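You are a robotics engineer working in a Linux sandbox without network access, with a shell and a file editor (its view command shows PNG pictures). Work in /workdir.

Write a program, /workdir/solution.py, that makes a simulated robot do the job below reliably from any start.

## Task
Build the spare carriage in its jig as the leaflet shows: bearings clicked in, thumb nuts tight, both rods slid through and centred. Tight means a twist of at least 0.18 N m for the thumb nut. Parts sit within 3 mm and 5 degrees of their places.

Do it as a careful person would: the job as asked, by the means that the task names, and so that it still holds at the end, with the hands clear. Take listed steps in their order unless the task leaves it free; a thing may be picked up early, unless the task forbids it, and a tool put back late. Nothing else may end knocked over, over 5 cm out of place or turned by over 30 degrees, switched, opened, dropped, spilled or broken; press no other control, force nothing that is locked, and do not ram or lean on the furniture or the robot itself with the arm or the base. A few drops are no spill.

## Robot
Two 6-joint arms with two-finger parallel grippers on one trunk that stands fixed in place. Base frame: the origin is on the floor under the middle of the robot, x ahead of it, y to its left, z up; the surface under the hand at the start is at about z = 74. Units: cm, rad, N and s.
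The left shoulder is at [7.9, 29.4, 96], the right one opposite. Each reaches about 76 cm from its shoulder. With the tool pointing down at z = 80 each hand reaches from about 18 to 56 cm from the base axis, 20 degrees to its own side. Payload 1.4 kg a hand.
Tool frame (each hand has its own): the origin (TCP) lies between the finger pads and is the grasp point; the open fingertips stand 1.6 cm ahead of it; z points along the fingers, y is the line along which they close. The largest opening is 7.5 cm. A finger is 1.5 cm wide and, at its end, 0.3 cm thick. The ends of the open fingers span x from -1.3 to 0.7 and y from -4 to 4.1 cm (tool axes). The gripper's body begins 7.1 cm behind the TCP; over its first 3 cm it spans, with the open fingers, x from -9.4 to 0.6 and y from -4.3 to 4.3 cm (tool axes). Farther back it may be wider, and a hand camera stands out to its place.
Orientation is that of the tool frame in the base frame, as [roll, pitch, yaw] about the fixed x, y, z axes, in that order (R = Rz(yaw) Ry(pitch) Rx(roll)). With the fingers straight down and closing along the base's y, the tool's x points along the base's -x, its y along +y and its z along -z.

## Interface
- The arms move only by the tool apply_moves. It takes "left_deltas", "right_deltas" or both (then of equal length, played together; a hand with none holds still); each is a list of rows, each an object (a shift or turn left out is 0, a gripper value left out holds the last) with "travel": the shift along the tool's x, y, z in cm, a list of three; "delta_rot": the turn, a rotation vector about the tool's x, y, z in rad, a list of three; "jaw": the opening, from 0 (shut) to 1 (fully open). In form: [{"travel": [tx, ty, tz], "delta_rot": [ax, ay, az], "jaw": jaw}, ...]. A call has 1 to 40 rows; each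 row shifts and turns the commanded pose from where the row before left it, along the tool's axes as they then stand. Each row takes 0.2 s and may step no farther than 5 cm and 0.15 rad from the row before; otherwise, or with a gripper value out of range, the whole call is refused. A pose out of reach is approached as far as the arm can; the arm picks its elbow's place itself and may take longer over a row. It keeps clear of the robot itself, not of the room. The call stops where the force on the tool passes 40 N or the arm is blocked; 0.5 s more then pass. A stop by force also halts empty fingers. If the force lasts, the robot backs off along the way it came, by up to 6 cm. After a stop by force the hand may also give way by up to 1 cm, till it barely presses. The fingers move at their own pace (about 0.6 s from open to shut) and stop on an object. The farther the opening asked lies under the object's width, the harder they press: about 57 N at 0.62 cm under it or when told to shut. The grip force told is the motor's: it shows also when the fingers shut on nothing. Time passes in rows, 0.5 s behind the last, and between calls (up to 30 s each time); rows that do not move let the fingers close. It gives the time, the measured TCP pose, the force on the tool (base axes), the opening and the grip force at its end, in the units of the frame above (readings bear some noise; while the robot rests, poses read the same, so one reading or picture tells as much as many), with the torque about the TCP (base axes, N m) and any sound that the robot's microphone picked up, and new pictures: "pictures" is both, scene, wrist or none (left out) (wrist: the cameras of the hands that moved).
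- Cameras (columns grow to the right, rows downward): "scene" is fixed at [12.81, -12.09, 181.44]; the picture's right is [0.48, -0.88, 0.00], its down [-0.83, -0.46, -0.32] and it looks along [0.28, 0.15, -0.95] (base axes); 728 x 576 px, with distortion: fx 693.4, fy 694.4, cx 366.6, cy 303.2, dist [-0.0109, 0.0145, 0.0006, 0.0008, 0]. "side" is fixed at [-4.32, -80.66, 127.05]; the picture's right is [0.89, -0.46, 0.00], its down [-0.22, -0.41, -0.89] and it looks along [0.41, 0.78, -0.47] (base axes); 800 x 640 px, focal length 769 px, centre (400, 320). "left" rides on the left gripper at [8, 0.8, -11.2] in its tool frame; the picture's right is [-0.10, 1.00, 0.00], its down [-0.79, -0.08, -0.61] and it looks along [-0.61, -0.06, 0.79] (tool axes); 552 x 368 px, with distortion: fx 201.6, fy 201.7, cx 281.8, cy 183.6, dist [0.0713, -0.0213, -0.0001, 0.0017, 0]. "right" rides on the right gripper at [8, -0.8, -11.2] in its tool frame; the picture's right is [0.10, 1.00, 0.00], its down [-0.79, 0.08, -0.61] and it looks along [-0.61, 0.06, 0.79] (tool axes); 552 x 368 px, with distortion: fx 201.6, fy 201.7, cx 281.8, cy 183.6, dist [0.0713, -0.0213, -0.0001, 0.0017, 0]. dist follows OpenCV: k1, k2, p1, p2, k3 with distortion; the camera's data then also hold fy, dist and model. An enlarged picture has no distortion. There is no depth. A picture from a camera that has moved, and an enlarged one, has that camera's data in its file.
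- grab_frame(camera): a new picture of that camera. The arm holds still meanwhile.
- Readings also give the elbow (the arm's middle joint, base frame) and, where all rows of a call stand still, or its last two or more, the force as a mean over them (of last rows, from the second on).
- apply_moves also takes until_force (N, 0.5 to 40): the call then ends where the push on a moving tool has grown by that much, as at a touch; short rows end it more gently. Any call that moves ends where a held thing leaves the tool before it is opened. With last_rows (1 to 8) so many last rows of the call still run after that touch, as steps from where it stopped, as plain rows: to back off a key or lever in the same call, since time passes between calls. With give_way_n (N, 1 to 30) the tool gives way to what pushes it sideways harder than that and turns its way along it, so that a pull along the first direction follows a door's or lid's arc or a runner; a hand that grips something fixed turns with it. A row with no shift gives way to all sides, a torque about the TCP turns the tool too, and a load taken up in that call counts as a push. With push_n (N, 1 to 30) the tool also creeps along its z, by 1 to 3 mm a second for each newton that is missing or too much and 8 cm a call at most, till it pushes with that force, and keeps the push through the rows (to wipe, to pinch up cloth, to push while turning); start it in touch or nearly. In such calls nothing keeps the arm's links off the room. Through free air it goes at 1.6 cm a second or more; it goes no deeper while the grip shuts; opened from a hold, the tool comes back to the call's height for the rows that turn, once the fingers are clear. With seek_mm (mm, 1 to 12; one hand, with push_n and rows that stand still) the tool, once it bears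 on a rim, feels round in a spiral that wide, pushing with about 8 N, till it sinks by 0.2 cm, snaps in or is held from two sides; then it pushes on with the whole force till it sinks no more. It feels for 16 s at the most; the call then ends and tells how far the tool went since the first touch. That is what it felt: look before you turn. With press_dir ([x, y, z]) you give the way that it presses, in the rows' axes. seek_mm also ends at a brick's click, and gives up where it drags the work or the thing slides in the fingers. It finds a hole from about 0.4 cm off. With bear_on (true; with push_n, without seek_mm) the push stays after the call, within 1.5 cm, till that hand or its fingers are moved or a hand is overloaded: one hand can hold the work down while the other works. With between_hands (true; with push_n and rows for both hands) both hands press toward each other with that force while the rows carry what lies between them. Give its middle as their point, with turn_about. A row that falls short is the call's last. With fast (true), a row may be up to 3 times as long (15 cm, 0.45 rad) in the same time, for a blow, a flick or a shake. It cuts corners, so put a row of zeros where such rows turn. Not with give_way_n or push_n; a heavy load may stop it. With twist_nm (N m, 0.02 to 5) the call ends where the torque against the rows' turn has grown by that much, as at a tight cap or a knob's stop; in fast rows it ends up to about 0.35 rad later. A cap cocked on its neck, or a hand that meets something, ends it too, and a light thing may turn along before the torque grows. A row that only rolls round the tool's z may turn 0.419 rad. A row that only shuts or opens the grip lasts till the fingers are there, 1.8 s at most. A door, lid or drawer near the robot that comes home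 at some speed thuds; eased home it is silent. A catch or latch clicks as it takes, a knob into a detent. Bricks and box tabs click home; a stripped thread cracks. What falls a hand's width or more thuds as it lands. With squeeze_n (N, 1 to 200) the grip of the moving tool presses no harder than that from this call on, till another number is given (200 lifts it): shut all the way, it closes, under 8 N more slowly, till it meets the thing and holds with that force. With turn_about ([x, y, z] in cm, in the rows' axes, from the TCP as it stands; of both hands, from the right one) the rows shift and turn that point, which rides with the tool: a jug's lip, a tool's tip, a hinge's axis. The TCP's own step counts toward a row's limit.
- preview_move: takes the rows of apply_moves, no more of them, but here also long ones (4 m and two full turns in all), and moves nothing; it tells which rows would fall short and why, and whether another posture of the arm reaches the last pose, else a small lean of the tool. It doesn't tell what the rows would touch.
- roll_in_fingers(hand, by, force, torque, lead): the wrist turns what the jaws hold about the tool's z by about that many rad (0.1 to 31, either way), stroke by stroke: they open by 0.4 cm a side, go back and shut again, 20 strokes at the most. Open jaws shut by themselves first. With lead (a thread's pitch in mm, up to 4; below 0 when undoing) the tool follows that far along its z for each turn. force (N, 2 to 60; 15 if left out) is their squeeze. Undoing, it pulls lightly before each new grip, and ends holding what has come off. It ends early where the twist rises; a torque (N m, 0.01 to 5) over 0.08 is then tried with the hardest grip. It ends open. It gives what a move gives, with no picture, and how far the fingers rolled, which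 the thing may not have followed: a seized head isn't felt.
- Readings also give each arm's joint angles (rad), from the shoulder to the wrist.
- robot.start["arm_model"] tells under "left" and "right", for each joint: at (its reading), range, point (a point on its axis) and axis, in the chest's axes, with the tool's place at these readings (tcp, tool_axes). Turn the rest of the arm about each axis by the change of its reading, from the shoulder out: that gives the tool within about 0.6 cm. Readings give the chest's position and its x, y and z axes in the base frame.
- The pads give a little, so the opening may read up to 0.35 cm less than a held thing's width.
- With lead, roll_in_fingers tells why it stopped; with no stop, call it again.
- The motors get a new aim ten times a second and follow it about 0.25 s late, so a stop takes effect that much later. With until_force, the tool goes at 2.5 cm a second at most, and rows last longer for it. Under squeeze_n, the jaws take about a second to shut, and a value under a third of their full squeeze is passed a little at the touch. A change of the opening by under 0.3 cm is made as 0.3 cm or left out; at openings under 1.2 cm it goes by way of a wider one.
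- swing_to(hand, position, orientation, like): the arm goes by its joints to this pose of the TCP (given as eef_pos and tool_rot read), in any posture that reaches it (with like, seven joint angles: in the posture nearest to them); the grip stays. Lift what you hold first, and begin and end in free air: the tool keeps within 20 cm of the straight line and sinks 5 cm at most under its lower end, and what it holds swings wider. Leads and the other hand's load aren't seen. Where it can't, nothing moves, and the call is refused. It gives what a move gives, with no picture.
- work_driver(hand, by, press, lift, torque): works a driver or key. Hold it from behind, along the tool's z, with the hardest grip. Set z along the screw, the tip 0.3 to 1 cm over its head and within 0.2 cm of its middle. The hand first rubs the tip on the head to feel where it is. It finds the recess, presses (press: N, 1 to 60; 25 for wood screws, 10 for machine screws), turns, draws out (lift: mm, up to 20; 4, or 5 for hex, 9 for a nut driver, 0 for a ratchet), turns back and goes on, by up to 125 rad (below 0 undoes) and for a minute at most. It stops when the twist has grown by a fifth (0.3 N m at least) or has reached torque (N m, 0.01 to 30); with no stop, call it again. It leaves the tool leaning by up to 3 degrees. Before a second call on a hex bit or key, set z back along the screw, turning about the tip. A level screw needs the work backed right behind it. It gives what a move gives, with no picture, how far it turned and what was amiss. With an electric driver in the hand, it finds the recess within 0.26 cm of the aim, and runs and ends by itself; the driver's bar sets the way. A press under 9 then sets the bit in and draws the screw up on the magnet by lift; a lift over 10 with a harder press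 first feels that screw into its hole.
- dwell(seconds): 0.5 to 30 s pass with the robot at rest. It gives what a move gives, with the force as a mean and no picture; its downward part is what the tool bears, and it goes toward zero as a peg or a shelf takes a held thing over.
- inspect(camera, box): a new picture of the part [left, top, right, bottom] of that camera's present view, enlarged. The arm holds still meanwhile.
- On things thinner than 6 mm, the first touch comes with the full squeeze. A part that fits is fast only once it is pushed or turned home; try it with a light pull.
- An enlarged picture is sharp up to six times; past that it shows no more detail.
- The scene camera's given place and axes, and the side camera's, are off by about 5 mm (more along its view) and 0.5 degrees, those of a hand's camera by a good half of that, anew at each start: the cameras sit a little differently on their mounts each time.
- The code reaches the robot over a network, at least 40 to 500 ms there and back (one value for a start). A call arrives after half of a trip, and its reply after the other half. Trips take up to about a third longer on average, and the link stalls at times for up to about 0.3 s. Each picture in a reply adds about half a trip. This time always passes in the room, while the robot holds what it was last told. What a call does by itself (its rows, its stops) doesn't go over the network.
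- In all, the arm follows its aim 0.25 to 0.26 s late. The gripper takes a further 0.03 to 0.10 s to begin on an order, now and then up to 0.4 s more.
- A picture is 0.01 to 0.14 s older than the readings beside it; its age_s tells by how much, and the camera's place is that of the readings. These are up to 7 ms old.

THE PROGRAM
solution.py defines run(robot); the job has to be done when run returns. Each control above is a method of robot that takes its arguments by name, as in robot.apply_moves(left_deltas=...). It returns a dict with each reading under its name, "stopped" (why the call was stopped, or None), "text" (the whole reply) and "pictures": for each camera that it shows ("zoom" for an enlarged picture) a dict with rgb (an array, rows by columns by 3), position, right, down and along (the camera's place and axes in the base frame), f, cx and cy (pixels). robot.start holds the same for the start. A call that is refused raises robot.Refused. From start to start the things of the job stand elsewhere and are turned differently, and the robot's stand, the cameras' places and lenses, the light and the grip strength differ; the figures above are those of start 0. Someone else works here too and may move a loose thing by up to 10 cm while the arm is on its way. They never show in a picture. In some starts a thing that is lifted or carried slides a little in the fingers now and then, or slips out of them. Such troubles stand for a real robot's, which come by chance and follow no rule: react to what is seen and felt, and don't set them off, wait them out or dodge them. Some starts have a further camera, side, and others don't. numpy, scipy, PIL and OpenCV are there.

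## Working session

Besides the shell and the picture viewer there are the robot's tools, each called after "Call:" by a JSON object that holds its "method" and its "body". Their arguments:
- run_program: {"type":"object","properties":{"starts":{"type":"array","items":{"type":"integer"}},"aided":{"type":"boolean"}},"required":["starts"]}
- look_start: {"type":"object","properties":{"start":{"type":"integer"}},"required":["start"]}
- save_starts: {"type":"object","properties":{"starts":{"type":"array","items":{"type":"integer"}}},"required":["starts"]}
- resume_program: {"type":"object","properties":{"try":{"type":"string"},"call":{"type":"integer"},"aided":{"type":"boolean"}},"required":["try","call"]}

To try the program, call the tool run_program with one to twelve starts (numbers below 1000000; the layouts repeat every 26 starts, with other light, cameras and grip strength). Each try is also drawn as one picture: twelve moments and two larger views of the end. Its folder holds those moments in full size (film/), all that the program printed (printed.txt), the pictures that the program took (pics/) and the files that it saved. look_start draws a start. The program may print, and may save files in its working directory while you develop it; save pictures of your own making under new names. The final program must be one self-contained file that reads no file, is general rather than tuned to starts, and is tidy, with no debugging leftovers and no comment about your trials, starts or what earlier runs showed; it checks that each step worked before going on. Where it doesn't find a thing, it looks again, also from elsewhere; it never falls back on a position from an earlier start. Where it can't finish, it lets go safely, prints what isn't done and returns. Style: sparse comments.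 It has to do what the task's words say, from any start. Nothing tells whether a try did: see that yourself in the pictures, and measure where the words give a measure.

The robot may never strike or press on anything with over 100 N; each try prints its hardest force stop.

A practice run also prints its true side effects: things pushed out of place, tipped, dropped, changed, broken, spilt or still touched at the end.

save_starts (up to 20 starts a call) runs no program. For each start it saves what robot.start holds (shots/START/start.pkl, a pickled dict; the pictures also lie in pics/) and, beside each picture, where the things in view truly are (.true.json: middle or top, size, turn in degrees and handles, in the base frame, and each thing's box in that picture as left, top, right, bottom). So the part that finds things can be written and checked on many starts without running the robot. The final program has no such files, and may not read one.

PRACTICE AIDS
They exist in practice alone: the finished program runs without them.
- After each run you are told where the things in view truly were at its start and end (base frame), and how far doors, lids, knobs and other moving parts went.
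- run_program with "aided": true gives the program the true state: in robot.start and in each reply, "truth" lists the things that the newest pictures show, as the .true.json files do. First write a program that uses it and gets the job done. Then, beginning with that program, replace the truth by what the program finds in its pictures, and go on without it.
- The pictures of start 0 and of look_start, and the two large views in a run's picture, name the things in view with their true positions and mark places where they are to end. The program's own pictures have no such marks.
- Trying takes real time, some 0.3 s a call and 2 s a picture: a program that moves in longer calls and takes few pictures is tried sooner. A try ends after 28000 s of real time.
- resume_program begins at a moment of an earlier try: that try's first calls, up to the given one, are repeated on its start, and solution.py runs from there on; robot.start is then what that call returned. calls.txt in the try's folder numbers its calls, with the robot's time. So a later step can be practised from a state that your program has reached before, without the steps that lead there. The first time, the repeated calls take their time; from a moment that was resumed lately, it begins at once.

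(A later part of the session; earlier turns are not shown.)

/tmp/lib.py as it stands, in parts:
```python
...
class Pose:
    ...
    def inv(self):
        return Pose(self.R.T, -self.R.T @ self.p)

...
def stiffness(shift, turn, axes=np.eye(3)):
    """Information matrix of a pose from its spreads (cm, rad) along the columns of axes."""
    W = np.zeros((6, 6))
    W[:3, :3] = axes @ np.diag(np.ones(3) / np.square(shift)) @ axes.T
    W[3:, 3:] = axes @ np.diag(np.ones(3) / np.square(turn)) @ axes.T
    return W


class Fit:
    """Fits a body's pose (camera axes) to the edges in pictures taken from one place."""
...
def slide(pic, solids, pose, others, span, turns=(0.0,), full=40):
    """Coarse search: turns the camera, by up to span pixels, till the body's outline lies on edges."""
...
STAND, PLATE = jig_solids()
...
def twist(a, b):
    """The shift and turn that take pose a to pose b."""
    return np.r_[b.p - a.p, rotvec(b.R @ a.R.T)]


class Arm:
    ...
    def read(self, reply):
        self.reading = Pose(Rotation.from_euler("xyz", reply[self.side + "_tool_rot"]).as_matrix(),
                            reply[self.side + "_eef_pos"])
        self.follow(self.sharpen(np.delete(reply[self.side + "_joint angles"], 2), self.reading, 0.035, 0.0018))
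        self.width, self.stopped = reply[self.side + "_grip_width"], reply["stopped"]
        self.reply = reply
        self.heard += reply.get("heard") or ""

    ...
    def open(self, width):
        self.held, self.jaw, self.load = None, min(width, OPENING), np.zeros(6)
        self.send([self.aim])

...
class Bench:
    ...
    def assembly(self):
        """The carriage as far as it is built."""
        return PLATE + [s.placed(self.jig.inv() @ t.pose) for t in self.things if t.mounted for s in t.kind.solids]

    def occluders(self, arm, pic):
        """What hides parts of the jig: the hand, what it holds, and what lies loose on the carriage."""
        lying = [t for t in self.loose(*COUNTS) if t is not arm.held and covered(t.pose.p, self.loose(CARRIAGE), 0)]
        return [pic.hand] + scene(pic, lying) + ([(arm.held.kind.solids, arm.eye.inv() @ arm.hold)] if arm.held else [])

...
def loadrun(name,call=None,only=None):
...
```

View /tmp/o2.png

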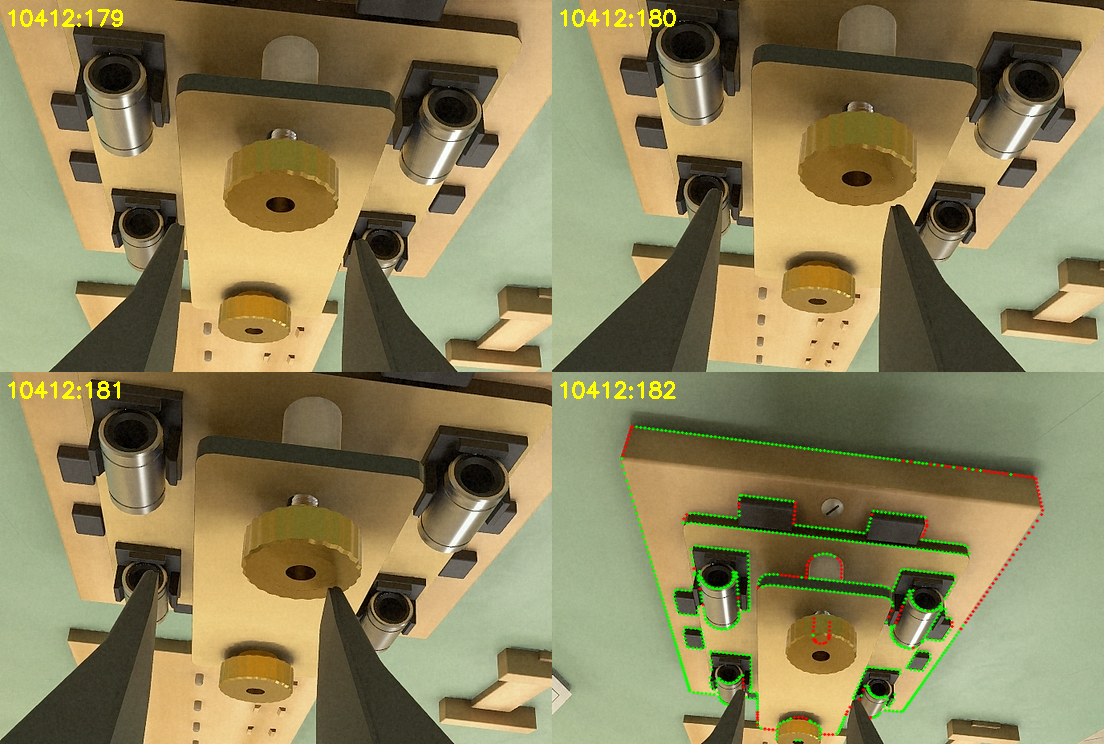

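```bash
cd /workdir && cat tools/tr.py | head -20; python3 tools/tr.py 031_start10412 1209 1260 | cut -c1-220; grep -n "LIMITS =" -A2 src/*.py; grep -n "def nut_grip" -A8 src/f_plan.py; awk '$1>=1209 && $1<=1260' runs/031_start10412/log.txt | grep text | cut -c1-250
```

```text
exec(open('/tmp/lib.py').read())
import sys,glob
L=pickle.load(open(glob.glob('/workdir/runs/'+sys.argv[1]+'*/log.pkl')[0],'rb'))['trace']
t0,t1=float(sys.argv[2]),float(sys.argv[3])
np.set_printoptions(precision=3,suppress=True,linewidth=250)
for e in L:
    if t0<=e['t']<=t1:
        k=Kinematics(e['side'],vec(6,30 if e['side']=='left' else -30,96))
        d=twist(k.forward(e['q']),k.forward(e['aim']))
        print('%.0f'%e['t'],e['n'],'lag',e['aim']-e['q'],'off',np.round(d[:3],1),np.round(norm(d[3:]),2),'p',np.round(e['p'],2),'F',e['F'],'M',e['M'],'w',e['w'])
1209 7 lag [ 0.001  0.026 -0.021  0.023  0.001  0.001] off [-0.3 -0.1 -0.7] 0.03 p [ 51.04 -11.76  84.74] F [-13.6, -6.5, -1.4] M [0.04, -0.12, 0.02] w 3.39
1215 24 lag [-0.006  0.023 -0.009  0.013 -0.018 -0.009] off [-0.3 -0.1 -0.8] 0.03 p [ 51.38 -12.12  84.68] F [-13.7, -2.2, -1.2] M [-0.08, -0.12, -0.06] w 3.78
1217 4 lag [-0.     0.035 -0.023 -0.019 -0.02  -0.012] off [ 0.5  0.5 -1.1] 0.03 p [ 51.78 -11.94  83.05] F [-10.1, -2.4, 0.7] M [-0.15, 0.09, -0.05] w 3.78
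1220 6 lag [ 0.001  0.02   0.025 -0.035 -0.02  -0.009] off [-0.2  0.3 -1.5] 0.02 p [ 51.58 -12.01  81.29] F [-1.4, -0.2, 1.7] M [-0.13, 0.09, -0.06] w 3.78
1221 2 lag [ 0.     0.03   0.    -0.023 -0.015 -0.01 ] off [ 0.   0.3 -1.4] 0.02 p [ 51.32 -12.01  80.97] F [6.9, 1.1, 5.2] M [-0.16, 0.03, -0.04] w 2.49
1226 22 lag [ 0.011  0.063 -0.003  0.008 -0.006  0.025] off [-1.2  0.2 -3. ] 0.06 p [ 51.14 -11.51  81.11] F [-11.6, -8.2, 5.6] M [0.26, -0.07, 0.06] w 2.49
1228 3 lag [ 0.002  0.017  0.005  0.003 -0.01  -0.002] off [-0.5  0.  -1. ] 0.03 p [ 51.11 -11.53  81.05] F [-4.8, -3.0, 2.1] M [0.1, -0.12, 0.01] w 2.49
1229 1 lag [ 0.002  0.016  0.007  0.002 -0.01  -0.002] off [-0.5  0.  -1. ] 0.03 p [ 51.13 -11.51  81.08] F [-5.3, -3.5, 1.0] M [-0.01, -0.1, -0.01] w 3.78
1234 22 lag [-0.007  0.023  0.015  0.015 -0.018 -0.016] off [-0.9 -0.4 -1.4] 0.05 p [ 52.12 -11.75  82.16] F [-8.3, -1.9, 0.2] M [-0.06, -0.13, -0.04] w 3.78
1236 5 lag [ 0.001 -0.034  0.027 -0.027  0.027 -0.013] off [ 0.6 -0.3  0.9] 0.05 p [ 52.07 -11.78  82.13] F [12.8, 3.2, 0.3] M [0.01, 0.14, -0.05] w 3.78
1238 2 lag [-0.     0.011  0.024 -0.023  0.031 -0.001] off [-0.  -0.6 -1.3] 0.03 p [ 51.99 -11.81  82.07] F [12.3, 4.2, 7.7] M [-0.02, 0.2, 0.05] w 3.78
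1239 2 lag [ 0.001  0.004  0.039 -0.032  0.035 -0.   ] off [-0.1 -0.6 -1.3] 0.04 p [ 51.98 -11.81  82.07] F [10.6, 2.0, 5.7] M [-0.02, 0.17, 0.01] w 3.78
1242 5 lag [0.001 0.043 0.003 0.028 0.038 0.001] off [-1.2 -1.  -2.4] 0.08 p [ 52.2  -11.72  82.29] F [-9.5, -2.2, 4.2] M [0.15, -0.06, -0.01] w 3.78
1243 2 lag [ 0.001  0.068 -0.006  0.049  0.04  -0.001] off [-1.8 -1.2 -3.4] 0.12 p [ 52.02 -11.79  82.05] F [-6.8, -1.6, 6.8] M [0.14, -0.01, 0.03] w 3.78
1244 2 lag [ 0.     0.075 -0.     0.048  0.04  -0.   ] off [-2.  -1.3 -3.8] 0.13 p [ 51.97 -11.81  82.03] F [-3.3, -1.0, 7.6] M [0.1, -0.01, -0.01] w 3.78
1246 4 lag [0.    0.062 0.01  0.038 0.038 0.   ] off [-1.8 -1.2 -3.5] 0.12 p [ 52.16 -11.74  82.24] F [-11.2, -2.6, 5.4] M [0.11, -0.08, 0.03] w 3.78
1248 2 lag [ 0.001  0.075  0.003  0.055  0.04  -0.   ] off [-2.3 -1.4 -3.9] 0.14 p [ 52.02 -11.79  82.08] F [-9.0, -3.3, 7.5] M [0.12, -0.08, 0.03] w 3.78
1249 2 lag [ 0.001  0.079 -0.004  0.061  0.04  -0.   ] off [-2.3 -1.4 -3.9] 0.14 p [ 51.94 -11.81  82.04] F [-3.6, -1.6, 7.6] M [0.13, -0.02, 0.02] w 3.78
1252 2 lag [-0.001 -0.006  0.015 -0.011  0.008 -0.002] off [ 0.  -0.2 -0.1] 0.01 p [ 52.03 -11.75  82.22] F [1.1, 0.8, 0.2] M [0.07, 0.01, 0.03] w 0.0
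1253 3 lag [0.    0.015 0.007 0.003 0.01  0.   ] off [-0.4 -0.3 -1. ] 0.03 p [ 52.   -11.75  82.21] F [-0.2, -0.5, 1.2] M [0.09, 0.01, -0.01] w 0.0
1254 1 lag [0.001 0.015 0.006 0.023 0.008 0.002] off [-0.9 -0.3 -1. ] 0.05 p [ 52.39 -11.61  82.24] F [-1.2, -0.4, 2.2] M [0.1, -0.08, -0.01] w 3.81
1256 6 lag [ 0.001 -0.017  0.016  0.004  0.039 -0.001] off [-0.1 -0.6  0.3] 0.04 p [ 52.34 -11.66  82.14] F [9.1, 1.6, 1.1] M [0.08, 0.08, 0.04] w 3.81
1258 5 lag [0.001 0.067 0.007 0.06  0.038 0.001] off [-2.4 -1.4 -3.6] 0.14 p [ 52.33 -11.68  82.27] F [-6.2, -1.4, 6.7] M [0.09, 0.01, 0.0] w 3.78
1260 2 lag [ 0.002  0.065  0.029  0.055  0.04  -0.   ] off [-2.8 -1.5 -4.1] 0.15 p [ 52.32 -11.69  82.25] F [-10.0, -2.2, 7.5] M [0.07, -0.08, 0.02] w 3.78
src/a_geom.py:106:LIMITS = np.array([[-2.583, 3.019], [-1.535, 2.059], [0.035, 3.054],
src/a_geom.py-107-                   [-1.535, 1.535], [0.035, 3.106], [-2.059, 2.059]])
src/a_geom.py-108-MIRROR = np.diag([1.0, -1.0, 1.0])
147:def nut_grip(centre, heading, tilt):
148-    return pinch(tool_axes(heading, tilt), centre, 0.2)
149-
150-
151-def grips(thing):
152-    return {COVER: cover_grips, ROD: rod_grips}.get(thing.kind, small_grips)(thing)
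153-
154-
155-def seatings(kind, place):
```

```bash
cd /workdir && cat src/f_plan.py | sed -n 1,110p
```

```text
# ---------------------------------------------------------------- planning

TILTS = np.r_[-30:45:5, 44, 47, 50, 52] * RAD
CLEAR = 0.1


class Hull:
    """Several convex solids, each grown by a margin."""

    def __init__(self, solids, margins):
        self.normals = np.vstack([s.normals for s in solids]).T
        self.offsets = np.concatenate([s.offsets + m for s, m in zip(solids, margins)])
        self.starts = np.cumsum([0] + [len(s.offsets) for s in solids[:-1]])

    def distance(self, points):
        return np.maximum.reduceat(points @ self.normals - self.offsets, self.starts, 1).min(1)


class Hand:
    """The gripper with its wrist and camera, for keeping clear of things."""

    def __init__(self, sign, width):
        across = lambda side, y0, y1: Solid(*[[(x, y, z) for x, z in side] for y in (y0, y1)], DARK)
        solids = finger_solids(width)[:4] + [
            across([(0.6, -4.5), (-6.5, -4.5), (-9.5, -5), (-9.5, -6), (0.6, -6)], -width / 2 - 2.4, width / 2 + 2.4),
            prism(oblong(-4.45, 0, 5.05, max(4.3, width / 2 + 2.8)), -8.7, -6, DARK),
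            cylinder(2.9, -19, -8.7, DARK, n=8, x=-4.4),
            prism(oblong(-7.5, 0, 6, 3.3), -20, -14, DARK),
            prism(oblong(3, 0.4 * sign, 5, 0.9), -12.9, -11.7, DARK),
            across([(8.9, -11), (10.2, -12.3), (8.6, -13.9), (7, -12.3)], 0.8 * sign - 1.2, 0.8 * sign + 1.2)]
        margins = [0, 0.1, 0, 0.1, 0.3, 0.4, 0.8, 1.0, 0.4, 0.35]
        self.hull = Hull(solids, margins)
        self.corners = np.vstack([s.corners for s in solids])
        self.margins = np.repeat(margins, [len(s.corners) for s in solids])


hand_of = functools.lru_cache(None)(Hand)


class Room:
    """What the hand has to keep clear of."""

    def __init__(self, things):
        self.points = np.vstack([t.pose(t.kind.points) for t in things])
        slabs = [s.placed(t.pose) for t in things for s in t.kind.slabs]
        self.slabs = Hull(slabs, [0.0] * len(slabs))
        self.tree = spatial.cKDTree(self.points)

    def distance(self, points):
        return min(self.gap(points).min(), self.tree.query(points)[0].min())

    def gap(self, points):
        return np.minimum(points[:, 2] - TABLE, self.slabs.distance(points))

    def clearance(self, arm, tool, width):
        hand = hand_of(arm.sign, round(width, 1))
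        least = np.min(self.gap(tool(hand.corners)) - hand.margins)
        if least > 0:
            local = (self.points - tool.p) @ tool.R
            near = (np.abs(local[:, 1]) < 8) & (np.abs(local[:, 0] + 1.5) < 14) & (np.abs(local[:, 2] + 9) < 13)
            least = min(least, hand.hull.distance(local[near]).min(initial=9))
        return least

    def ease(self, arm, tool, widths, clear=CLEAR, lift=4.0, margin=SPARE):
        """How well the arm can take up this pose from above; None if it can't."""
        q, spare = arm.solve(tool)
        if spare < margin or arm.solve(tool.moved(lift * UP))[1] < margin - 0.07:
            return None
        least = 9
        for pose, width in [(tool, w) for w in widths] + [(tool.moved(1.2 * UP), widths[0])]:
            least = min(least, self.clearance(arm, pose, width))
            if least < clear:
                return None
        return (min(least, 0.6) / 0.6 + 0.8 * math.sqrt(min(spare, 2.5) / 2.5) - 0.4 * ramp(q[2], 1.1, 0.65)
                - 0.3 * math.acos(min(1, -tool.R[2, 2])) - 0.1 * abs(q[5]))


class Grip:
    """A way to take a thing: the tool's pose, the thing's pose in the tool, and its width."""

    def __init__(self, tool, hold, width, cost=0.0):
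        self.tool, self.hold, self.width, self.cost = tool, hold, width, cost
        self.key = tuple(np.round(np.r_[hold.R[:, 2] * 12, hold.p * 4]).astype(int))


def pinch(R, centre, depth):
    """The tool's pose with its fingers' lowest corner this far below a point between them."""
    anchor = vec(0.5 * np.clip(-R[2, 0] / 0.64, -1, 1), 0, 1.49)
    lowest = min(R[2] @ vec(x, 0, 1.49) for x in (FRONT, -0.65))
    return Pose(R, vec(*(centre - R @ anchor)[:2], centre[2] - depth - lowest))


def small_grips(part):
    kind, centre, axis = part.kind, part.pose.p, part.pose.R[:, 2]
    upright = abs(axis[2]) > 0.995
    if upright:
        axis = np.sign(axis[2]) * UP
    if kind is not NUT and axis[2] < 0:
        axis = -axis
    below = min(kind.extent(axis), 1.0) - (0.2 if kind is NUT and axis[2] < 0 else 0.3)
    for yaw in (0 if upright else math.atan2(axis[1], axis[0])) + np.arange(36) * 10 * RAD:
        for tilt in TILTS:
            R = tool_axes(yaw, tilt)
            local = R.T @ axis
            skew = math.asin(min(1, abs(local[1])))
            if skew < (12 if abs(axis[2]) > 0.5 else 31) * RAD:
                tool, width, local = pinch(R, centre, below), 2 * kind.radius, unit(local * (1, 0, 1))
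            elif skew > 78 * RAD and kind is BEARING:
```

```bash
cd /workdir && cat src/h_fetch.py
```

```text
# ---------------------------------------------------------------- fetching things

# How far from its seat a part first meets its guide, and how hard it is held (N).
ENTRY = {BEARING: 0.6, IDLER: 1.6, SPACER: 3.6, COVER: 1.6, NUT: 1.1, ROD: 14.8}
SQUEEZE = {BEARING: 200, IDLER: 25, SPACER: 25, COVER: 40, NUT: 40, ROD: 200}
ROD_SHORT = 6.2      # a rod is let go so far before its seat, and taken anew by its end


def stations(kind, seat):
    """The poses through which the hand has to take a part at its seat, each with the lift needed there."""
    if kind is ROD:
        return [(seat @ Pose(p=-back * UP), 2) for back in (ROD_SHORT, 11, ENTRY[ROD] + 1.5)]
    if kind is NUT:
        return [(seat.moved(0.6 * UP).turned(turn * UP), 2) for turn in (0, -0.9)]
    return [(seat.moved((0 if kind is BEARING else 0.3) * UP), ENTRY[kind] + 1.2)]


def leaning(kind, axis, rods):
    """For a thing set down with this axis: how far from rest it is, and how far from how it is needed."""
    upright, flat = math.acos(min(1, abs(axis[2]))), math.asin(min(1, abs(axis[2])))
    if kind is BEARING:
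        skew = math.acos(min(1, abs(unit(axis * (1, 1, 0)) @ rods)))
        return flat / 32, skew + 2 * (skew > 40 * RAD)
    if kind is NUT and (axis[2] < 0 or upright > 45 * RAD):
        return flat / 15, 4.0
    return {ROD: flat / 4, COVER: upright / 10, SPACER: upright / 22}.get(kind, upright / 32), 0.0


class Fetcher(Bench):
    def placing(self, arm, room, kind, hold, width, place, margin, short=0.0):
        """The best of the poses in which a thing held so can be brought to its place, or so far short of it."""
        choices, back, clear = [], hold.inv(), 0.04 if kind is BEARING else CLEAR
        steep = 0.7 if kind is NUT else 0.5      # a nut held more aslant is seen edge-on, and its depth misjudged
        for seat in seatings(kind, place):
            if (seat.R @ back.R)[2, 2] < -steep:
                eases = []
                for station, lift in stations(kind, seat):
                    eases.append(room.ease(arm, (station @ back).moved(short * UP), (width + 0.65, width), clear, lift, margin))
                    if eases[-1] is None:
                        break
                else:
                    choices.append((min(eases), seat))
        return best(choices)

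    def free_spots(self, room, kind, place):
        """Bare places on the table, handy for the arm that is nearest to the place."""
        base = min((arm.kin.base for arm in self.arms), key=lambda b: norm(b - place.p))
        points = grid(TABLE + 0.8, 1.5, (24, -46, 62, 46)).reshape(-1, 3)
        flat = spatial.cKDTree(room.points[room.points[:, 2] < TABLE + 8, :2])
        free = np.minimum(flat.query(points[:, :2])[0], inset(self.table, points) - 2) * (room.slabs.distance(points - 0.5 * UP) > 0)
        free -= {COVER: 4.5, ROD: 5.5}.get(kind, 0)
        merit = 0.4 * np.minimum(free, 5) - 0.05 * np.abs(np.linalg.norm((points - base)[:, :2], axis=1) - 46)
        merit -= 0.02 * np.abs(points[:, 1] - 0.3 * base[1])
        spots = []
        for i in np.argsort(-merit):
            if free[i] > 2.6 and len(spots) < 12 and all(norm(points[i] - p) > 5 for _, p in spots):
                spots.append((merit[i], points[i]))
        return spots

    def staging(self, arm, room, kind, hold, width, spots, lenience=1.0):
        """The best way to set a thing down so that it comes to rest as it is needed."""
        attitudes = []
        for yaw, tilt in itertools.product(np.arange(24) * 15 * RAD, TILTS):
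            R = tool_axes(yaw, tilt)
            lean, amiss = leaning(kind, R @ hold.R[:, 2], self.jig.R[:, 1])
            depth = -np.min(hold(kind.points) @ R[2] - R[2] @ hold.p)
            fingers = min(R[2] @ (vec(x, 0, 1.49) - hold.p) for x in (FRONT, -0.65))
            drop = max(0.03, 0.15 - fingers - depth)
            if lean < lenience * RAD and drop < 0.6 * lenience:
                attitudes.append((1.7 * lean / RAD + amiss + 2 * drop, R, depth + drop))
        found = None
        for cost, R, height in sorted(attitudes, key=lambda a: a[0]):
            for merit, spot in spots:
                if found and 1.6 + merit - cost < found[0]:
                    break
                tool = Pose(R, vec(*spot[:2], TABLE + height) - R @ hold.p)
                ease = room.ease(arm, tool, (width + 1.0,))
                if ease is not None and (not found or ease + merit - cost > found[0]):
                    points = (tool @ hold)(kind.points)
                    if room.tree.query(points)[0].min() > 0.8 and inset(self.table, points).min() > 1:
                        found = ease + merit - cost, tool
        return found

    def choose(self, thing, place, arms, near=None):
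        """The best grip: one that serves for the place as well, else one to set the thing down with."""
        room, options = self.room(thing), {}
        for grip in grips(thing):
            for arm in arms:
                ease = room.ease(arm, grip.tool, (grip.span + 0.7, grip.width), lift=3)
                if ease is not None:
                    merit = ease - grip.cost - (0.8 * near.gap(grip.tool)[1] if near else 0)
                    merit -= sum(shift < 2 and turn < 0.45 for shift, turn in map(grip.tool.gap, self.bad_grips))
                    options[arm, grip.key] = best([(merit, arm, grip), options.get((arm, grip.key), (None,))])
        options = sorted(options.values(), key=lambda o: -o[0])
        spots = self.free_spots(room, thing.kind, place)
        for margin in (1.0, 0.6, None, 0.3) if thing.kind in SMALL else (1.0, 0.6, 0.3, None):
            found = None
            for merit, arm, grip in options:
                if found and merit + (1.3 if margin else 2.8) < found[0]:
                    break
                then = (self.placing(arm, room, thing.kind, grip.hold, grip.width, place, margin) if margin else
                        self.staging(arm, room, thing.kind, grip.hold, grip.width, spots))
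                if then and (not found or merit + then[0] > found[0]):
                    found = merit + then[0], arm, grip
            if found:
                note('plan', thing.kind.name, thing.pose.p, thing.pose.R[:, 2], found[1].side, 'margin', margin, 'merit', float(found[0]), 'z', found[2].tool.R[:, 2], 'y', found[2].tool.R[:, 1])  #DBG
                return found
        return None

    def opening(self, arm, thing, grip):
        room = self.room(thing)
        return next((grip.span + more for more in (1.8, 1.4, 1.0) if room.clearance(arm, grip.tool, grip.span + more) > 0.25),
                    grip.span + 0.7)

    def pick(self, thing, place):
        """Takes the thing up; gives the arm that holds it, or None."""
        plan = self.choose(thing, place, self.arms)
        if not plan:
            thing = self.find_again(self.approach(thing.pose.p), thing)
            plan = thing and self.choose(thing, place, self.arms)
        if not plan:
            if thing and thing.kind in SMALL:
                self.rake(thing)
            return None
        _, arm, grip = plan
        for _ in range(3):
            self.travel(arm, grip.tool.moved(5.5 * UP), grip.span + 1.8)
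            thing = self.find_again(arm, thing)
            plan = thing and not self.fast(thing, place) and self.choose(thing, place, [arm], grip.tool)
            if not plan:
                return None
            before, (_, arm, grip) = grip, plan
            shift, turn = before.tool.gap(grip.tool)
            if shift < 2.5 and turn < 0.4:
                break
        else:
            self.travel(arm, grip.tool.moved(4 * UP))
        if self.take(arm, thing, grip):
            return arm
        self.bad_grips.append(grip.tool)
        arm.trim = Pose()
        return None

    def approach(self, point):
        """Brings the nearer hand to where it sees a place closely; gives that arm."""
        arm = min(self.arms, key=lambda a: norm(a.kin.base - point))
        out = unit((point - arm.kin.base) * (1, 1, 0))
        tilt = 30 * RAD * ramp(norm(point - arm.kin.base), 45, 70)
        self.travel(arm, Pose(tool_axes(math.atan2(out[1], out[0]), tilt), point + 8 * UP - 2 * out), OPENING)
        return arm

    def take(self, arm, thing, grip):
        arm.jaw = self.opening(arm, thing, grip)
        arm.move(grip.tool.moved(3.0 * UP), 1.5)
        arm.move(grip.tool.moved(2.2 * UP))
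        before = thing.pose
        if not self.measure(arm, thing):
            self.rise(arm, 4)
            return False
        tool = grip.tool.moved(thing.pose.p - before.p)
        long = 1 if thing.kind is COVER else 2
        if abs(before.R[2, long]) < 0.9:
            tool = tool.turned(swing(before.R[:, long], thing.pose.R[:, long])[2] * UP, thing.pose.p)
        arm.move(tool.moved(1.6 * UP))
        arm.settle(tool.moved(1.5 * UP), TIP, 0.12, 3)
        arm.move(tool, 0.5, free=False)
        arm.settle(tool, TIP, 0.15, 2)
        note('at grip', arm.miss(tool, grip.hold.p))  #DBG
        if arm.miss(tool, TIP)[2] < -0.15:
            arm.press(0 * UP, 2)
        arm.shut(SQUEEZE[thing.kind])
        note('shut', float(arm.width), 'of', float(grip.width))  #DBG
        if not -min(0.6, grip.width / 2) < arm.width - grip.width < 0.15 or thing.kind is BEARING and self.heard("snap"):
            arm.open(grip.span + 1.0)
            self.rise(arm, 5)
            return False
        pitch = rotvec(arm.pose().R.T @ tool.R) * (0, 1, 0)
        arm.held, arm.gripped = thing, arm.width
        arm.hold = Pose(rot(pitch) @ grip.hold.R, arm.pose().inv()(thing.pose.p) * (1, 0, 1))
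        self.rise(arm, 4.5, 1.0)
        self.measure_held(arm)
        return True

    def find_again(self, arm, thing):
        """Looks for the thing at its place and then around it; it may have been moved."""
        kind, centre = thing.kind, thing.pose.p
        if kind not in SMALL:
            self.look_around(arm, centre, 7)
            found = thing if self.measure(arm, thing) else None
        else:
            nearest = lambda radius: min((t for t in self.look_around(arm, centre, radius) if t.kind is kind),
                                         key=lambda t: norm(t.pose.p - centre), default=None)
            found = nearest(5)
            if not found or norm(found.pose.p - centre) > 2.5:
                found = thing if self.measure(arm, thing, 0.45 if covered(centre, self.loose(CARRIAGE), 0) else 0.62) else nearest(13)
        self.things = [t for t in self.things if t not in (thing, found)] + [found] * bool(found)
        self.prune(found)
        return found

    def raking(self, thing):
        """The best stroke that draws a part to a handier place with the side of the shut fingers."""
        room, choices, centre = self.room(thing), [], thing.pose.p
        points = thing.pose(thing.kind.points)
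        top = points[:, 2].max()
        for arm, skew in itertools.product(self.arms, (0, 8, -8, 18, -18, 30, -30, 45, -45)):
            out = rot(skew * RAD * UP) @ unit((centre - arm.kin.base) * (1, 1, 0))
            heading, edge = math.atan2(out[1], out[0]), np.max((points - centre) @ out)
            for length in (3, 4.5, 6):
                track = centre - np.linspace(1, length, 8)[:, None] * out
                free = min(room.tree.query(track)[0].min(), room.slabs.distance(track * (1, 1, 0) + (TABLE + 0.4) * UP).min())
                if free < edge + 0.7:
                    break
                handy = min(free - edge, 2.5) / 2.5 - 0.25 * max(0, norm((track[-1] - arm.kin.base)[:2]) - 67.5)
                for roll, tilt, beyond in itertools.product((90, -90), range(45, 70, 4), (1.0, 0.6, 0.2, -0.3, -0.8, -1.2)):
                    R = tool_axes(heading, tilt * RAD, roll * RAD)
                    sunk = max(0, beyond) * math.tan((80 - tilt) * RAD)
                    tool = Pose(R, vec(*(centre + (edge + beyond) * out)[:2], top + 0.22 - sunk) - 1.49 * R[:, 2])
                    eases = [room.ease(arm, tool.moved(-back * out), (0.0,), 0.05, 2.5) for back in (0, length)]
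                    if None not in eases:
                        choices.append((min(eases) + handy + 1.5 * min(beyond, 0.7) + sunk, arm, tool, -length * out))
        return best(choices)

    def rake(self, thing):
        for _ in range(2):
            plan = self.raking(thing)
            if not plan:
                return
            _, arm, tool, stroke = plan
            self.travel(arm, tool.moved(5 * UP + 0.3 * stroke), 0.0)
            before, thing = thing.pose.p, self.find_again(arm, thing)
            if not thing or norm(thing.pose.p - before) > 3:
                return
        arm.move(arm.reachable(tool.moved(2 * UP)))
        plan = self.measure(arm, thing) and self.raking(thing)
        if plan and plan[1] is arm:
            _, arm, tool, stroke = plan
            note('rake', thing.kind.name, thing.pose.p, arm.side, tool.R[:, 2], tool.R[:, 0], tool.p + 1.49 * tool.R[:, 2] - thing.pose.p, stroke, 'spare', arm.solve(tool)[1])  #DBG
            if arm.pose().gap(tool)[1] > 0.3:
                self.rise(arm, 4)
                self.travel(arm, tool.moved(4 * UP))
            arm.move(tool.moved(1.5 * UP))
            arm.settle(tool.moved(1.2 * UP), TIP, 0.12, 3)
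            arm.move(tool, 0.4, free=False)
            note('  at', arm.miss(tool, TIP)); arm.look_at(footprint(thing.pose.p, 3))  #DBG
            arm.glide(arm.line(tool, tool.moved(stroke), 0.3), -2.0 * UP, push=True)
            note('  end', arm.miss(tool.moved(stroke), TIP)); arm.look_at(footprint(thing.pose.p + stroke, 5))  #DBG
            arm.press(0 * UP, 2)
            thing.pose = thing.pose.moved(stroke)
        self.rise(arm, 5)

    def let_go(self, arm, more=0.7):
        thing = arm.held
        thing.pose = arm.pose() @ arm.hold
        arm.open(arm.width + more + 0.2)
        return thing

    def lay_down(self, thing):
        """Takes it that a thing has come to rest below where it was."""
        axis, centre = thing.pose.R[:, 2], thing.pose.p
        if thing.kind is COVER:
            R, height = rot(swing(axis, UP)) @ thing.pose.R, 0.25
        else:
            axis = UP if abs(axis[2]) > 0.7 and thing.kind is not ROD else unit(axis * (1, 1, 0))
            R, height = about(axis), thing.kind.extent(axis)
        if any(covered(centre, [rest], 0) for rest in self.loose({ROD: ROD_REST, COVER: COVER_REST}.get(thing.kind))):
            thing.pose = Pose(R, vec(*centre[:2], TABLE + RESTS[thing.kind]))
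        else:
            thing.pose = Pose(R, vec(*centre[:2], floor_at([t for t in self.things if t is not thing], centre) + height))

    def set_down(self, arm, place):
        kind, room = arm.held.kind, self.room(arm.held)
        spots = self.free_spots(room, kind, place)
        found = self.staging(arm, room, kind, arm.hold, arm.width, spots) or self.staging(arm, room, kind, arm.hold, arm.width, spots, 6)
        if not found:
            raise Stuck("there is no place to set the " + kind.name + " down")
        tool = found[1]
        note('stage', tool.p, (tool @ arm.hold).R[:, 2])  #DBG
        self.travel(arm, tool.moved(4 * UP))
        arm.move(tool.moved(0.8 * UP))
        for depth in (0, 0.25, 0.5):
            arm.move(tool.moved(-depth * UP), 0.4, free=False)
            if arm.miss(tool.moved(-depth * UP), arm.hold.p)[2] < -0.15:
                break
        self.lay_down(self.let_go(arm, 1.0))
        self.rise(arm, 5)

    def search(self, kind):
        for views in (VIEWS, MORE_VIEWS):
            pics = self.scan(self.left, views) + self.scan(self.right, views)
            if views is VIEWS:
                first = pics
            if kind not in SMALL:
                self.failures = []
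                self.list_large(first + pics * (views is not VIEWS), kind)
            self.list_parts(first + pics * (views is not VIEWS))
            if any(self.failed(t) < 3 for t in self.likeliest(kind)):
                return
        self.failures = []

    def lodged(self, kind, place):
        """A thing that sits on this place's guide already, or None."""
        return next((t for t in self.loose(kind) if all(arm.held is not t for arm in self.arms)
                     and norm((t.pose.p - place.p)[:2]) < 0.7 and abs(t.pose.R[:, 2] @ place.R[:, 2]) > 0.95), None)

    def fast(self, thing, place):
        """Whether a thing must not be lifted, since the plate would come up with it."""
        return thing is self.lodged(thing.kind, place) and (thing.kind is NUT or thing.kind is BEARING and self.heard("snap"))

    def fetch(self, kind, place):
        """Ends with a part of this kind in a hand that can bring it to the place, or with one lodged there."""
        searches = 0
        for _ in range(16):
            arm, lodged = next((a for a in self.arms if a.held), None), self.lodged(kind, place)
            things = [lodged] if lodged else [t for t in self.likeliest(kind) if self.failed(t) < 3]
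            if arm:
                found = not lodged and self.placing(arm, self.room(arm.held), kind, arm.hold, arm.width + 0.1, place,
                                                    0.25 * (kind is not COVER), 0.2 * (kind is BEARING))
                if found:
                    return arm, found[1]
                self.set_down(arm, place)
            elif lodged and (self.failed(lodged) or self.fast(lodged, place)):
                self.failures = []
                return None, None
            elif things:
                thing = min(things, key=lambda t: norm(t.pose.p - place.p) + 20 * self.failed(t))
                self.failures.append(thing.pose.p)
                if self.pick(thing, place):
                    self.failures.pop()
            elif searches < 3:
                searches += 1
                self.search(kind)
        raise Stuck("no " + kind.name + " could be " + ("fetched" if things else "found"))

    def recover(self):
        """After a move was stopped: sees what the hand still holds, and gets clear."""
        arm = self.busy
        arm.read(arm.robot.dwell(seconds=1.0))
        arm.resume()
        thing, arm.held = arm.held, arm.held if arm.holds() else None
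        if thing and not arm.held and arm.width > 0.4:
            arm.held, arm.gripped = thing, arm.width
            self.rise(arm, 3, 1.0)
            self.set_down(arm, self.jig)
        elif thing and not arm.held:
            thing.pose = arm.pose() @ arm.hold
            self.lay_down(thing)
        elif not thing and arm.jaw == 0 and arm.width > 0.4:
            arm.open(arm.width + 1.2)
        elif thing and thing.kind is ROD:
            arm.move(arm.reachable(arm.pose().moved(-2.5 * (arm.pose() @ arm.hold).R[:, 2])), 0.5, free=False)
        self.rise(arm, 4, 1.0)
        if arm.held:
            self.measure_held(arm)
```

```bash
cd /workdir && for d in runs/02[67]_* runs/03[01]_*; do grep " sight " $d/log.txt | awk -v d=$d '{for(i=1;i<=NF;i++) if($i=="sup" && $(i+1)<0.62) print d, $0}' ; done | cut -c1-150 | head -50; cat exp/dbg0.py | sed -n 1,200p | grep -n "def \|^class" 
```

```text
runs/026_start6242   1778 c949 sight right doubt 0.05 sup 0.57 546 [-0.04 -0.02  0.05 -0.05 -0.17 -0.  ]
runs/026_start6242   1817 c979 sight right doubt 0.04 sup 0.59 594 [-0.03  0.06  0.07 -0.41 -0.1  -0.06]
runs/026_start6242   1855 c1011 sight right doubt 0.04 sup 0.61 567 [-0.08  0.07  0.07 -0.31 -0.25 -0.07]
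runs/026_start6242   2026 c1149 sight right doubt 0.03 sup 0.52 571 [ 0.01  0.11  0.14 -0.4  -0.38 -0.07]
runs/026_start6260    965 c589 sight right doubt 0.05 sup 0.30 905 [-0.06  0.12  0.1   0.15  0.18 -0.45]
runs/026_start6260    988 c606 sight right doubt 0.05 sup 0.31 871 [ 0.    0.1   0.04  0.15  0.28 -0.32]
runs/026_start6260   1443 c865 sight right doubt 0.08 sup 0.36 599 [ 0.02 -0.02  0.12  0.45  0.22 -0.18]
runs/026_start6260   1480 c894 sight right doubt 0.06 sup 0.31 827 [-0.03 -0.03  0.22  0.15  0.14 -0.2 ]
runs/026_start6260   1484 c898 sight right doubt 0.06 sup 0.30 523 [ 0.03  0.01  0.36  0.22  0.23 -0.28]
runs/026_start6260   1496 c903 sight right doubt 0.06 sup 0.37 585 [ 0.01  0.09  0.03  0.41  0.02 -0.12]
runs/026_start6260   1499 c909 sight right doubt 0.04 sup 0.58 300 [-0.04  0.07 -0.09  0.58  0.32 -0.04]
runs/026_start6260   1502 c915 sight right doubt 0.03 sup 0.44 189 [-0.17 -0.18 -0.14 -1.09 -0.11 -0.02]
runs/026_start6260   1506 c921 sight right doubt 0.04 sup 0.43 463 [-0.09  0.05 -0.01  0.8   0.23 -0.05]
runs/026_start6260   1520 c927 sight left doubt 0.09 sup 0.33 798 [-0.13  0.01  0.41  0.01  0.32  0.06]
runs/026_start6260   1525 c931 sight left doubt 0.09 sup 0.33 614 [-0.21  0.05  0.4   0.05  0.17 -0.11]
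runs/026_start6260   1538 c938 sight left doubt 0.08 sup 0.24 1068 [ 0.06  0.01  0.08 -0.08 -0.21 -0.31]
runs/026_start6260   1541 c944 sight left doubt 0.07 sup 0.27 1017 [ 0.12 -0.01  0.09  0.1   0.05 -0.27]
runs/026_start6260   1544 c950 sight left doubt 0.08 sup 0.25 988 [ 0.08  0.08  0.    0.12  0.25 -0.04]
runs/026_start6260   1548 c956 sight left doubt 0.07 sup 0.25 1001 [ 0.23 -0.02  0.1  -0.1   0.1  -0.17]
runs/026_start6260   1551 c962 sight left doubt 0.07 sup 0.32 1025 [ 0.17 -0.09  0.13  0.43 -0.27 -0.02]
runs/026_start6260   1555 c968 sight left doubt 0.08 sup 0.23 659 [ 0.14  0.   -0.1  -0.1   0.46  0.01]
runs/026_start6260   1561 c972 sight left doubt 0.09 sup 0.36 820 [ 0.02 -0.07  0.17  0.09  0.31  0.01]
runs/026_start6260   1566 c976 sight left doubt 0.09 sup 0.37 620 [ 0.02 -0.1   0.17 -0.07 -0.47 -0.31]
runs/026_start6260   1582 c984 sight left doubt 0.08 sup 0.22 1067 [ 0.04  0.05  0.05 -0.22 -0.09 -0.27]
runs/026_start6260   1585 c990 sight left doubt 0.06 sup 0.34 985 [ 0.13 -0.07  0.11  0.46 -0.08 -0.27]
runs/026_start6260   1588 c996 sight left doubt 0.07 sup 0.28 1033 [ 0.17  0.   -0.04  0.06  0.27  0.08]
runs/026_start6260   1592 c1002 sight left doubt 0.07 sup 0.25 971 [ 0.22  0.01  0.14  0.    0.06 -0.25]
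runs/026_start6260   1595 c1008 sight left doubt 0.07 sup 0.31 1016 [ 0.17 -0.06  0.13  0.48 -0.25 -0.08]
runs/026_start6260   1599 c1014 sight left doubt 0.08 sup 0.23 719 [ 0.15  0.01 -0.11  0.03  0.36 -0.  ]
runs/026_start6260   1605 c1018 sight left doubt 0.08 sup 0.37 802 [-0.05 -0.06  0.25  0.11  0.37  0.  ]
runs/026_start6260   1609 c1021 sight left doubt 0.09 sup 0.38 478 [ 0.07 -0.08  0.18  0.09 -0.02 -0.14]
runs/026_start6260   1619 c1025 sight left doubt 0.07 sup 0.24 1077 [ 0.1  -0.01  0.03 -0.04 -0.12 -0.22]
runs/026_start6260   1621 c1029 sight left doubt 0.06 sup 0.32 945 [ 0.16 -0.05  0.05  0.02  0.12 -0.05]
runs/026_start6260   1624 c1033 sight left doubt 0.07 sup 0.26 1001 [ 0.16  0.01 -0.08  0.17  0.25  0.03]
runs/026_start6260   1630 c1037 sight left doubt 0.09 sup 0.38 809 [-0.01 -0.05  0.25  0.1   0.33  0.02]
runs/026_start6260   1635 c1041 sight left doubt 0.09 sup 0.41 496 [ 0.07 -0.03  0.12  0.07 -0.21 -0.1 ]
runs/026_start6260   1649 c1049 sight left doubt 0.07 sup 0.24 1071 [ 0.07 -0.    0.07  0.1  -0.2  -0.28]
runs/026_start6260   1652 c1055 sight left doubt 0.06 sup 0.35 923 [ 0.07  0.03  0.14  0.33 -0.18 -0.24]
runs/026_start6260   1656 c1061 sight left doubt 0.07 sup 0.25 965 [ 0.15  0.02 -0.08  0.19  0.29  0.14]
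runs/026_start6260   1659 c1067 sight left doubt 0.06 sup 0.26 982 [ 0.24 -0.09  0.13  0.06  0.03 -0.23]
runs/027_start7289   2051 c1063 sight right doubt 0.06 sup 0.61 404 [-0.   -0.04  0.   -0.31  0.48 -0.11]
runs/027_start7289   2203 c1143 sight right doubt 0.04 sup 0.61 470 [ 0.   -0.09 -0.07 -0.14  0.45 -0.09]
runs/027_start7290   2024 c1238 sight right doubt 0.05 sup 0.56 439 [ 0.19 -0.24  0.05 -0.08  0.11 -0.05]
runs/027_start7290   2256 c1397 sight right doubt 0.04 sup 0.61 732 [ 0.12 -0.23  0.01  0.11 -0.26  0.23]
runs/027_start7290   2262 c1402 sight right doubt 0.04 sup 0.41 348 [ 0.2  -0.15  0.31 -0.11 -0.62  0.38]
runs/027_start7290   2306 c1448 sight right doubt 0.04 sup 0.46 399 [ 0.21 -0.14  0.24 -0.02 -0.58  0.3 ]
runs/027_start7291   2246 c1442 sight right doubt 0.05 sup 0.61 388 [ 0.16 -0.1   0.23 -0.21  0.03 -0.09]
runs/027_start7291   2279 c1469 sight right doubt 0.04 sup 0.58 443 [ 0.08 -0.16  0.08 -0.28 -0.09 -0.13]
runs/030_start9370     23 c17 sight right doubt 0.10 sup 0.38 937 [-0.06 -0.4   0.03  0.12  0.06  0.81]
runs/030_start9378   2364 c1289 sight left doubt 0.05 sup 0.58 552 [-0.08  0.02  0.15 -0.14  0.11  0.07]
4:def note(*a):
7:def trace(arm,n):
12:def keep(arm,pic):
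15:def snap(tag,fit,pics):
19:def dump():
22:class Counted:
23:    def __init__(s,r): s.r=r; s.start=r.start; s.Refused=r.Refused
24:    def __getattr__(s,n):
25:        def f(*a,**k):
28:def plain(x,job):
34:def unplain(x,job):
42:def checkpoint(job,tag,**k):
49:def restore(robot,S):
59:def run(robot):
70:def main(job,extra):
```

```bash
cd /workdir && grep -n "def loadrun" -A32 /tmp/lib.py; grep -n "^def slide" -A32 src/b_vision.py; for d in runs/03[01]_*; do grep " sight " $d/log.txt | awk '$1>150' | sed 's/.*\[//; s/\]//' | awk -v d=$d '{m=sqrt($1*$1+$2*$2); if(m>mx) mx=m; if(m>0.5) n++} END {print d, mx, n+0, NR}'; done
```

```text
2841:def loadrun(name,call=None,only=None):
2842-    import glob
2843-    d=glob.glob('/workdir/runs/'+name+'*')[0]
2844-    import sys; sys.path.insert(0,'/workdir/tools'); from pics import readlog
2845-    L=readlog(d); pics=[]
2846-    for i,e in enumerate(L['pics']):
2847-        if only is not None and i not in only: pics.append(None); continue
2848-        pic=mkpic(e); pic.tint=e['tint']; pic.links=e['links']; pic.side=e['side']; pic.eye=Pose(*e['eye']); pic.hand=(finger_solids(e['width']),pic.eye.inv()); pic.e=e; pic.n=i; pics.append(pic)
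2849-    PICS[:]=[dict(fits=[]) for _ in pics]
2850-    S=pickle.load(open(d+'/states.pkl','rb'))
2851-    job,extra=restore(None,S[call or min(S)])
2852-    return job,pics,L
263:def slide(pic, solids, pose, others, span, turns=(0.0,), full=40):
264-    """Coarse search: turns the camera, by up to span pixels, till the body's outline lies on edges."""
265-    k = max(1, int(round(span / 24)))
266-    image = cv2.resize(pic.smooth(0.8 * k), None, fx=1 / k, fy=1 / k, interpolation=cv2.INTER_AREA)
267-    gx, gy = (cv2.Sobel(image, cv2.CV_32F, dx, 1 - dx, scale=0.25) for dx in (1, 0))
268-    m = int(span / k) + 1
269-    pad = lambda g: np.pad(g, ((3 * m, 3 * m), (3 * m, 3 * m), (0, 0)))
270-    gx, gy = pad(gx), pad(gy)
271-    o = Outline(pic, solids, pose, others, 5.0, clear=1.0, margin=-span)
272-    if len(o.points) < 8:
273-        return pose
274-    o.keep(np.linspace(0, len(o.points) - 1, min(len(o.points), 220)).astype(int))
275-    expected = CONTRAST[o.inner, o.outer].astype(float)
276-    best, middle = (-1.0, pose), unit(pose(o.points).mean(0))
277-    d = np.arange(-m, m + 1)
278-    nearness = np.exp(-0.25 * (d[:, None] ** 2 + d ** 2) / m ** 2)
279-    for turn in turns:
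280-        turned = pose.turned(turn * middle, np.zeros(3))
281-        at = np.round((pic.pixel(turned(o.points)) + 0.5) / k - 0.5).astype(int) + 3 * m
282-        at = np.clip(at, m, np.array(gx.shape[1::-1]) - m - 1)
283-        total = np.zeros((2 * m + 1, 2 * m + 1))
284-        for (u, v), n, e in zip(at, o.normals, expected):
285-            window = np.s_[v - m:v + m + 1, u - m:u + m + 1]
286-            g = n[0] * gx[window] + n[1] * gy[window]
287-            total += np.minimum(np.maximum(g @ e, 0) if e.any() else np.linalg.norm(g, axis=2), full)
288-        total = cv2.GaussianBlur(total, (0, 0), 0.8) * nearness
289-        v, u = np.unravel_index(total.argmax(), total.shape)
290-        if total[v, u] > best[0]:
291-            aim = unit(pic.rays(pic.pixel(middle * 10) + k * vec(u - m, v - m)))
292-            best = total[v, u], turned.turned(np.cross(middle, aim), np.zeros(3))
293-    return best[1]
294-
295-
runs/030_start9361 0.254951 0 34
runs/030_start9366 0.228035 0 37
runs/030_start9369 0.19105 0 40
runs/030_start9370 0.311448 0 45
runs/030_start9371 0.325576 0 37
runs/030_start9373 0.316228 0 32
runs/030_start9374 0.25807 0 35
runs/030_start9378 0.164012 0 67
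runs/030_start9379 0.339706 0 57
runs/030_start9380 0.19105 0 34
runs/030_start9382 0.326497 0 44
runs/030_start9385 0.167631 0 36
runs/031_start10400 0.622656 4 53
runs/031_start10402 0.233452 0 33
runs/031_start10403 0.2 0 35
runs/031_start10404 0.465296 0 37
runs/031_start10405 0.51 1 39
runs/031_start10407 0.152643 0 32
runs/031_start10408 0.586941 1 41
runs/031_start10410 0.274591 0 36
runs/031_start10412 0.351141 0 38
runs/031_start10418 0.260768 0 36
runs/031_start10419 0.256125 0 33
runs/031_start10423 0.305941 0 32
```

```bash
cd /workdir && cat > /tmp/s1.py <<'EOF'
exec(open('/tmp/lib.py').read())
import time
np.set_printoptions(precision=2,suppress=True,linewidth=200)
job,pics,L=loadrun('031_start10400',831,only=[247])
pic=pics[247]; arm=job.right
pose=pic.pose.inv()@job.jig
solids=STAND+job.assembly(); others=job.occluders(arm,pic)
for slack in (1,2,3,4):
    t=time.time()
    span=int(np.clip(pic.f/max(pose.p[2],5)*(0.1+0.6*slack),12,120))
    start=slide(pic,solids,pose,others,span,turns=np.arange(-2,3)*0.035 if slack>1 else (0.0,))
    fit=Fit([pic],solids,start,stiffness(0.5*slack,0.015*slack),others,prior=pose,reaches=(10,7,4,2.5))
    print(slack,span,fit.support,fit.count,twist(pose,fit.pose)*[1,1,1,57,57,57],twist(job.jig,pic.pose@fit.pose)*[1,1,1,57,57,57],time.time()-t)
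print(pic.links)
print(arm.errors)
EOF
python3 /tmp/s1.py; grep " sight right" runs/031_start10400/log.txt | cut -c1-120 | head -30
```

```text
1 15 0.8222811671087533 754 [-0.55 -0.44 -0.58  0.43  0.27 -0.48] [ 0.9  -0.12  0.08 -0.19 -0.44  0.51] 0.1410820484161377
2 27 0.8100929614873837 753 [-0.55 -0.44 -0.58  0.45  0.27 -0.49] [ 0.9  -0.12  0.08 -0.19 -0.45  0.52] 0.16347479820251465
3 40 0.8107752956636005 761 [-0.55 -0.44 -0.58  0.45  0.28 -0.48] [ 0.9  -0.12  0.08 -0.2  -0.45  0.52] 0.14588022232055664
4 53 0.8061088977423638 753 [-0.55 -0.44 -0.58  0.45  0.27 -0.49] [ 0.9  -0.12  0.08 -0.2  -0.46  0.52] 0.15421772003173828
[ 0.57  0.94  0.91  1.32  1.43 -1.7 ]
[-0.02  0.01 -0.02 -0.   -0.02 -0.02 -0.    0.    0.    0.03 -1.18 -0.4  -0.52]
    22 c15 sight right doubt 0.16 sup 0.94 827 [-0.24 -0.22 -0.18  0.22 -0.21  0.13]
    25 c17 sight right doubt 0.16 sup 0.87 1075 [ 0.38 -0.16 -0.19 -0.09  0.12  0.17]
    30 c19 sight right doubt 0.18 sup 0.90 909 [-0.35 -0.48 -0.45 -0.07 -0.19 -0.01]
    33 c21 sight right doubt 0.18 sup 0.83 924 [ 0.09 -0.23 -0.26 -0.28 -0.26  0.27]
    36 c23 sight right doubt 0.11 sup 0.85 728 [-0.53 -0.23 -0.01  0.09 -0.27 -0.47]
   120 c68 sight right doubt 0.13 sup 0.96 570 [ 0.32 -0.21 -0.17  0.39 -0.07 -0.09]
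   136 c84 sight right doubt 0.07 sup 0.93 546 [ 0.3  -0.16 -0.24  0.07 -0.1  -0.04]
   152 c97 sight right doubt 0.07 sup 0.93 487 [ 0.32 -0.26 -0.39 -0.03 -0.56 -0.  ]
   165 c109 sight right doubt 0.05 sup 0.94 451 [-0.14 -0.11 -0.11 -0.08 -0.18 -0.08]
   180 c122 sight right doubt 0.05 sup 0.94 546 [ 0.2  -0.04 -0.16  0.22 -0.01 -0.17]
   193 c132 sight right doubt 0.06 sup 0.96 498 [ 0.26 -0.22 -0.27 -0.04 -0.46 -0.01]
   257 c181 sight right doubt 0.06 sup 0.95 559 [ 0.12  0.17 -0.05  0.45  0.11  0.18]
   324 c238 sight right doubt 0.05 sup 0.93 536 [ 0.18 -0.02 -0.06  0.31 -0.17 -0.17]
   338 c251 sight right doubt 0.06 sup 0.93 569 [-0.25  0.14 -0.01  0.36  0.01 -0.05]
   350 c260 sight right doubt 0.05 sup 0.96 657 [ 0.47 -0.12 -0.18 -0.01 -0.29 -0.43]
   360 c269 sight right doubt 0.04 sup 0.93 524 [ 0.1  -0.01 -0.05  0.27 -0.24 -0.09]
   373 c280 sight right doubt 0.05 sup 0.92 538 [-0.25  0.12 -0.04  0.3   0.08 -0.  ]
   472 c354 sight right doubt 0.04 sup 0.95 734 [-0.04  0.07 -0.04  0.4  -0.15 -0.46]
   491 c374 sight right doubt 0.05 sup 0.95 785 [ 0.05  0.1  -0.07  0.32  0.   -0.12]
   506 c387 sight right doubt 0.03 sup 0.91 618 [ 0.02 -0.23 -0.12  0.04 -0.21 -0.24]
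   518 c397 sight right doubt 0.04 sup 0.93 946 [-0.26  0.04 -0.06 -0.28  0.08  0.08]
   566 c425 sight right doubt 0.05 sup 0.87 740 [ 0.14  0.23 -0.15  0.37  0.33  0.34]
   582 c441 sight right doubt 0.04 sup 0.88 763 [ 0.26  0.21 -0.08  0.19  0.47  0.34]
   593 c451 sight right doubt 0.04 sup 0.83 1058 [ 0.2   0.02 -0.12 -0.05 -0.18  0.35]
   606 c462 sight right doubt 0.03 sup 0.89 880 [-0.17  0.3  -0.07 -0.07  0.25  0.3 ]
   664 c497 sight right doubt 0.04 sup 0.88 770 [ 0.17  0.25 -0.11  0.12  0.38  0.02]
   675 c506 sight right doubt 0.05 sup 0.82 1006 [ 0.11 -0.04 -0.06  0.   -0.15  0.03]
   686 c515 sight right doubt 0.03 sup 0.87 673 [-0.22  0.14 -0.08  0.1   0.38  0.07]
   698 c526 sight right doubt 0.03 sup 0.88 782 [ 0.08  0.15 -0.04  0.25  0.35  0.02]
   710 c536 sight right doubt 0.04 sup 0.83 1020 [ 0.07 -0.05 -0.07 -0.02 -0.25  0.07]
```

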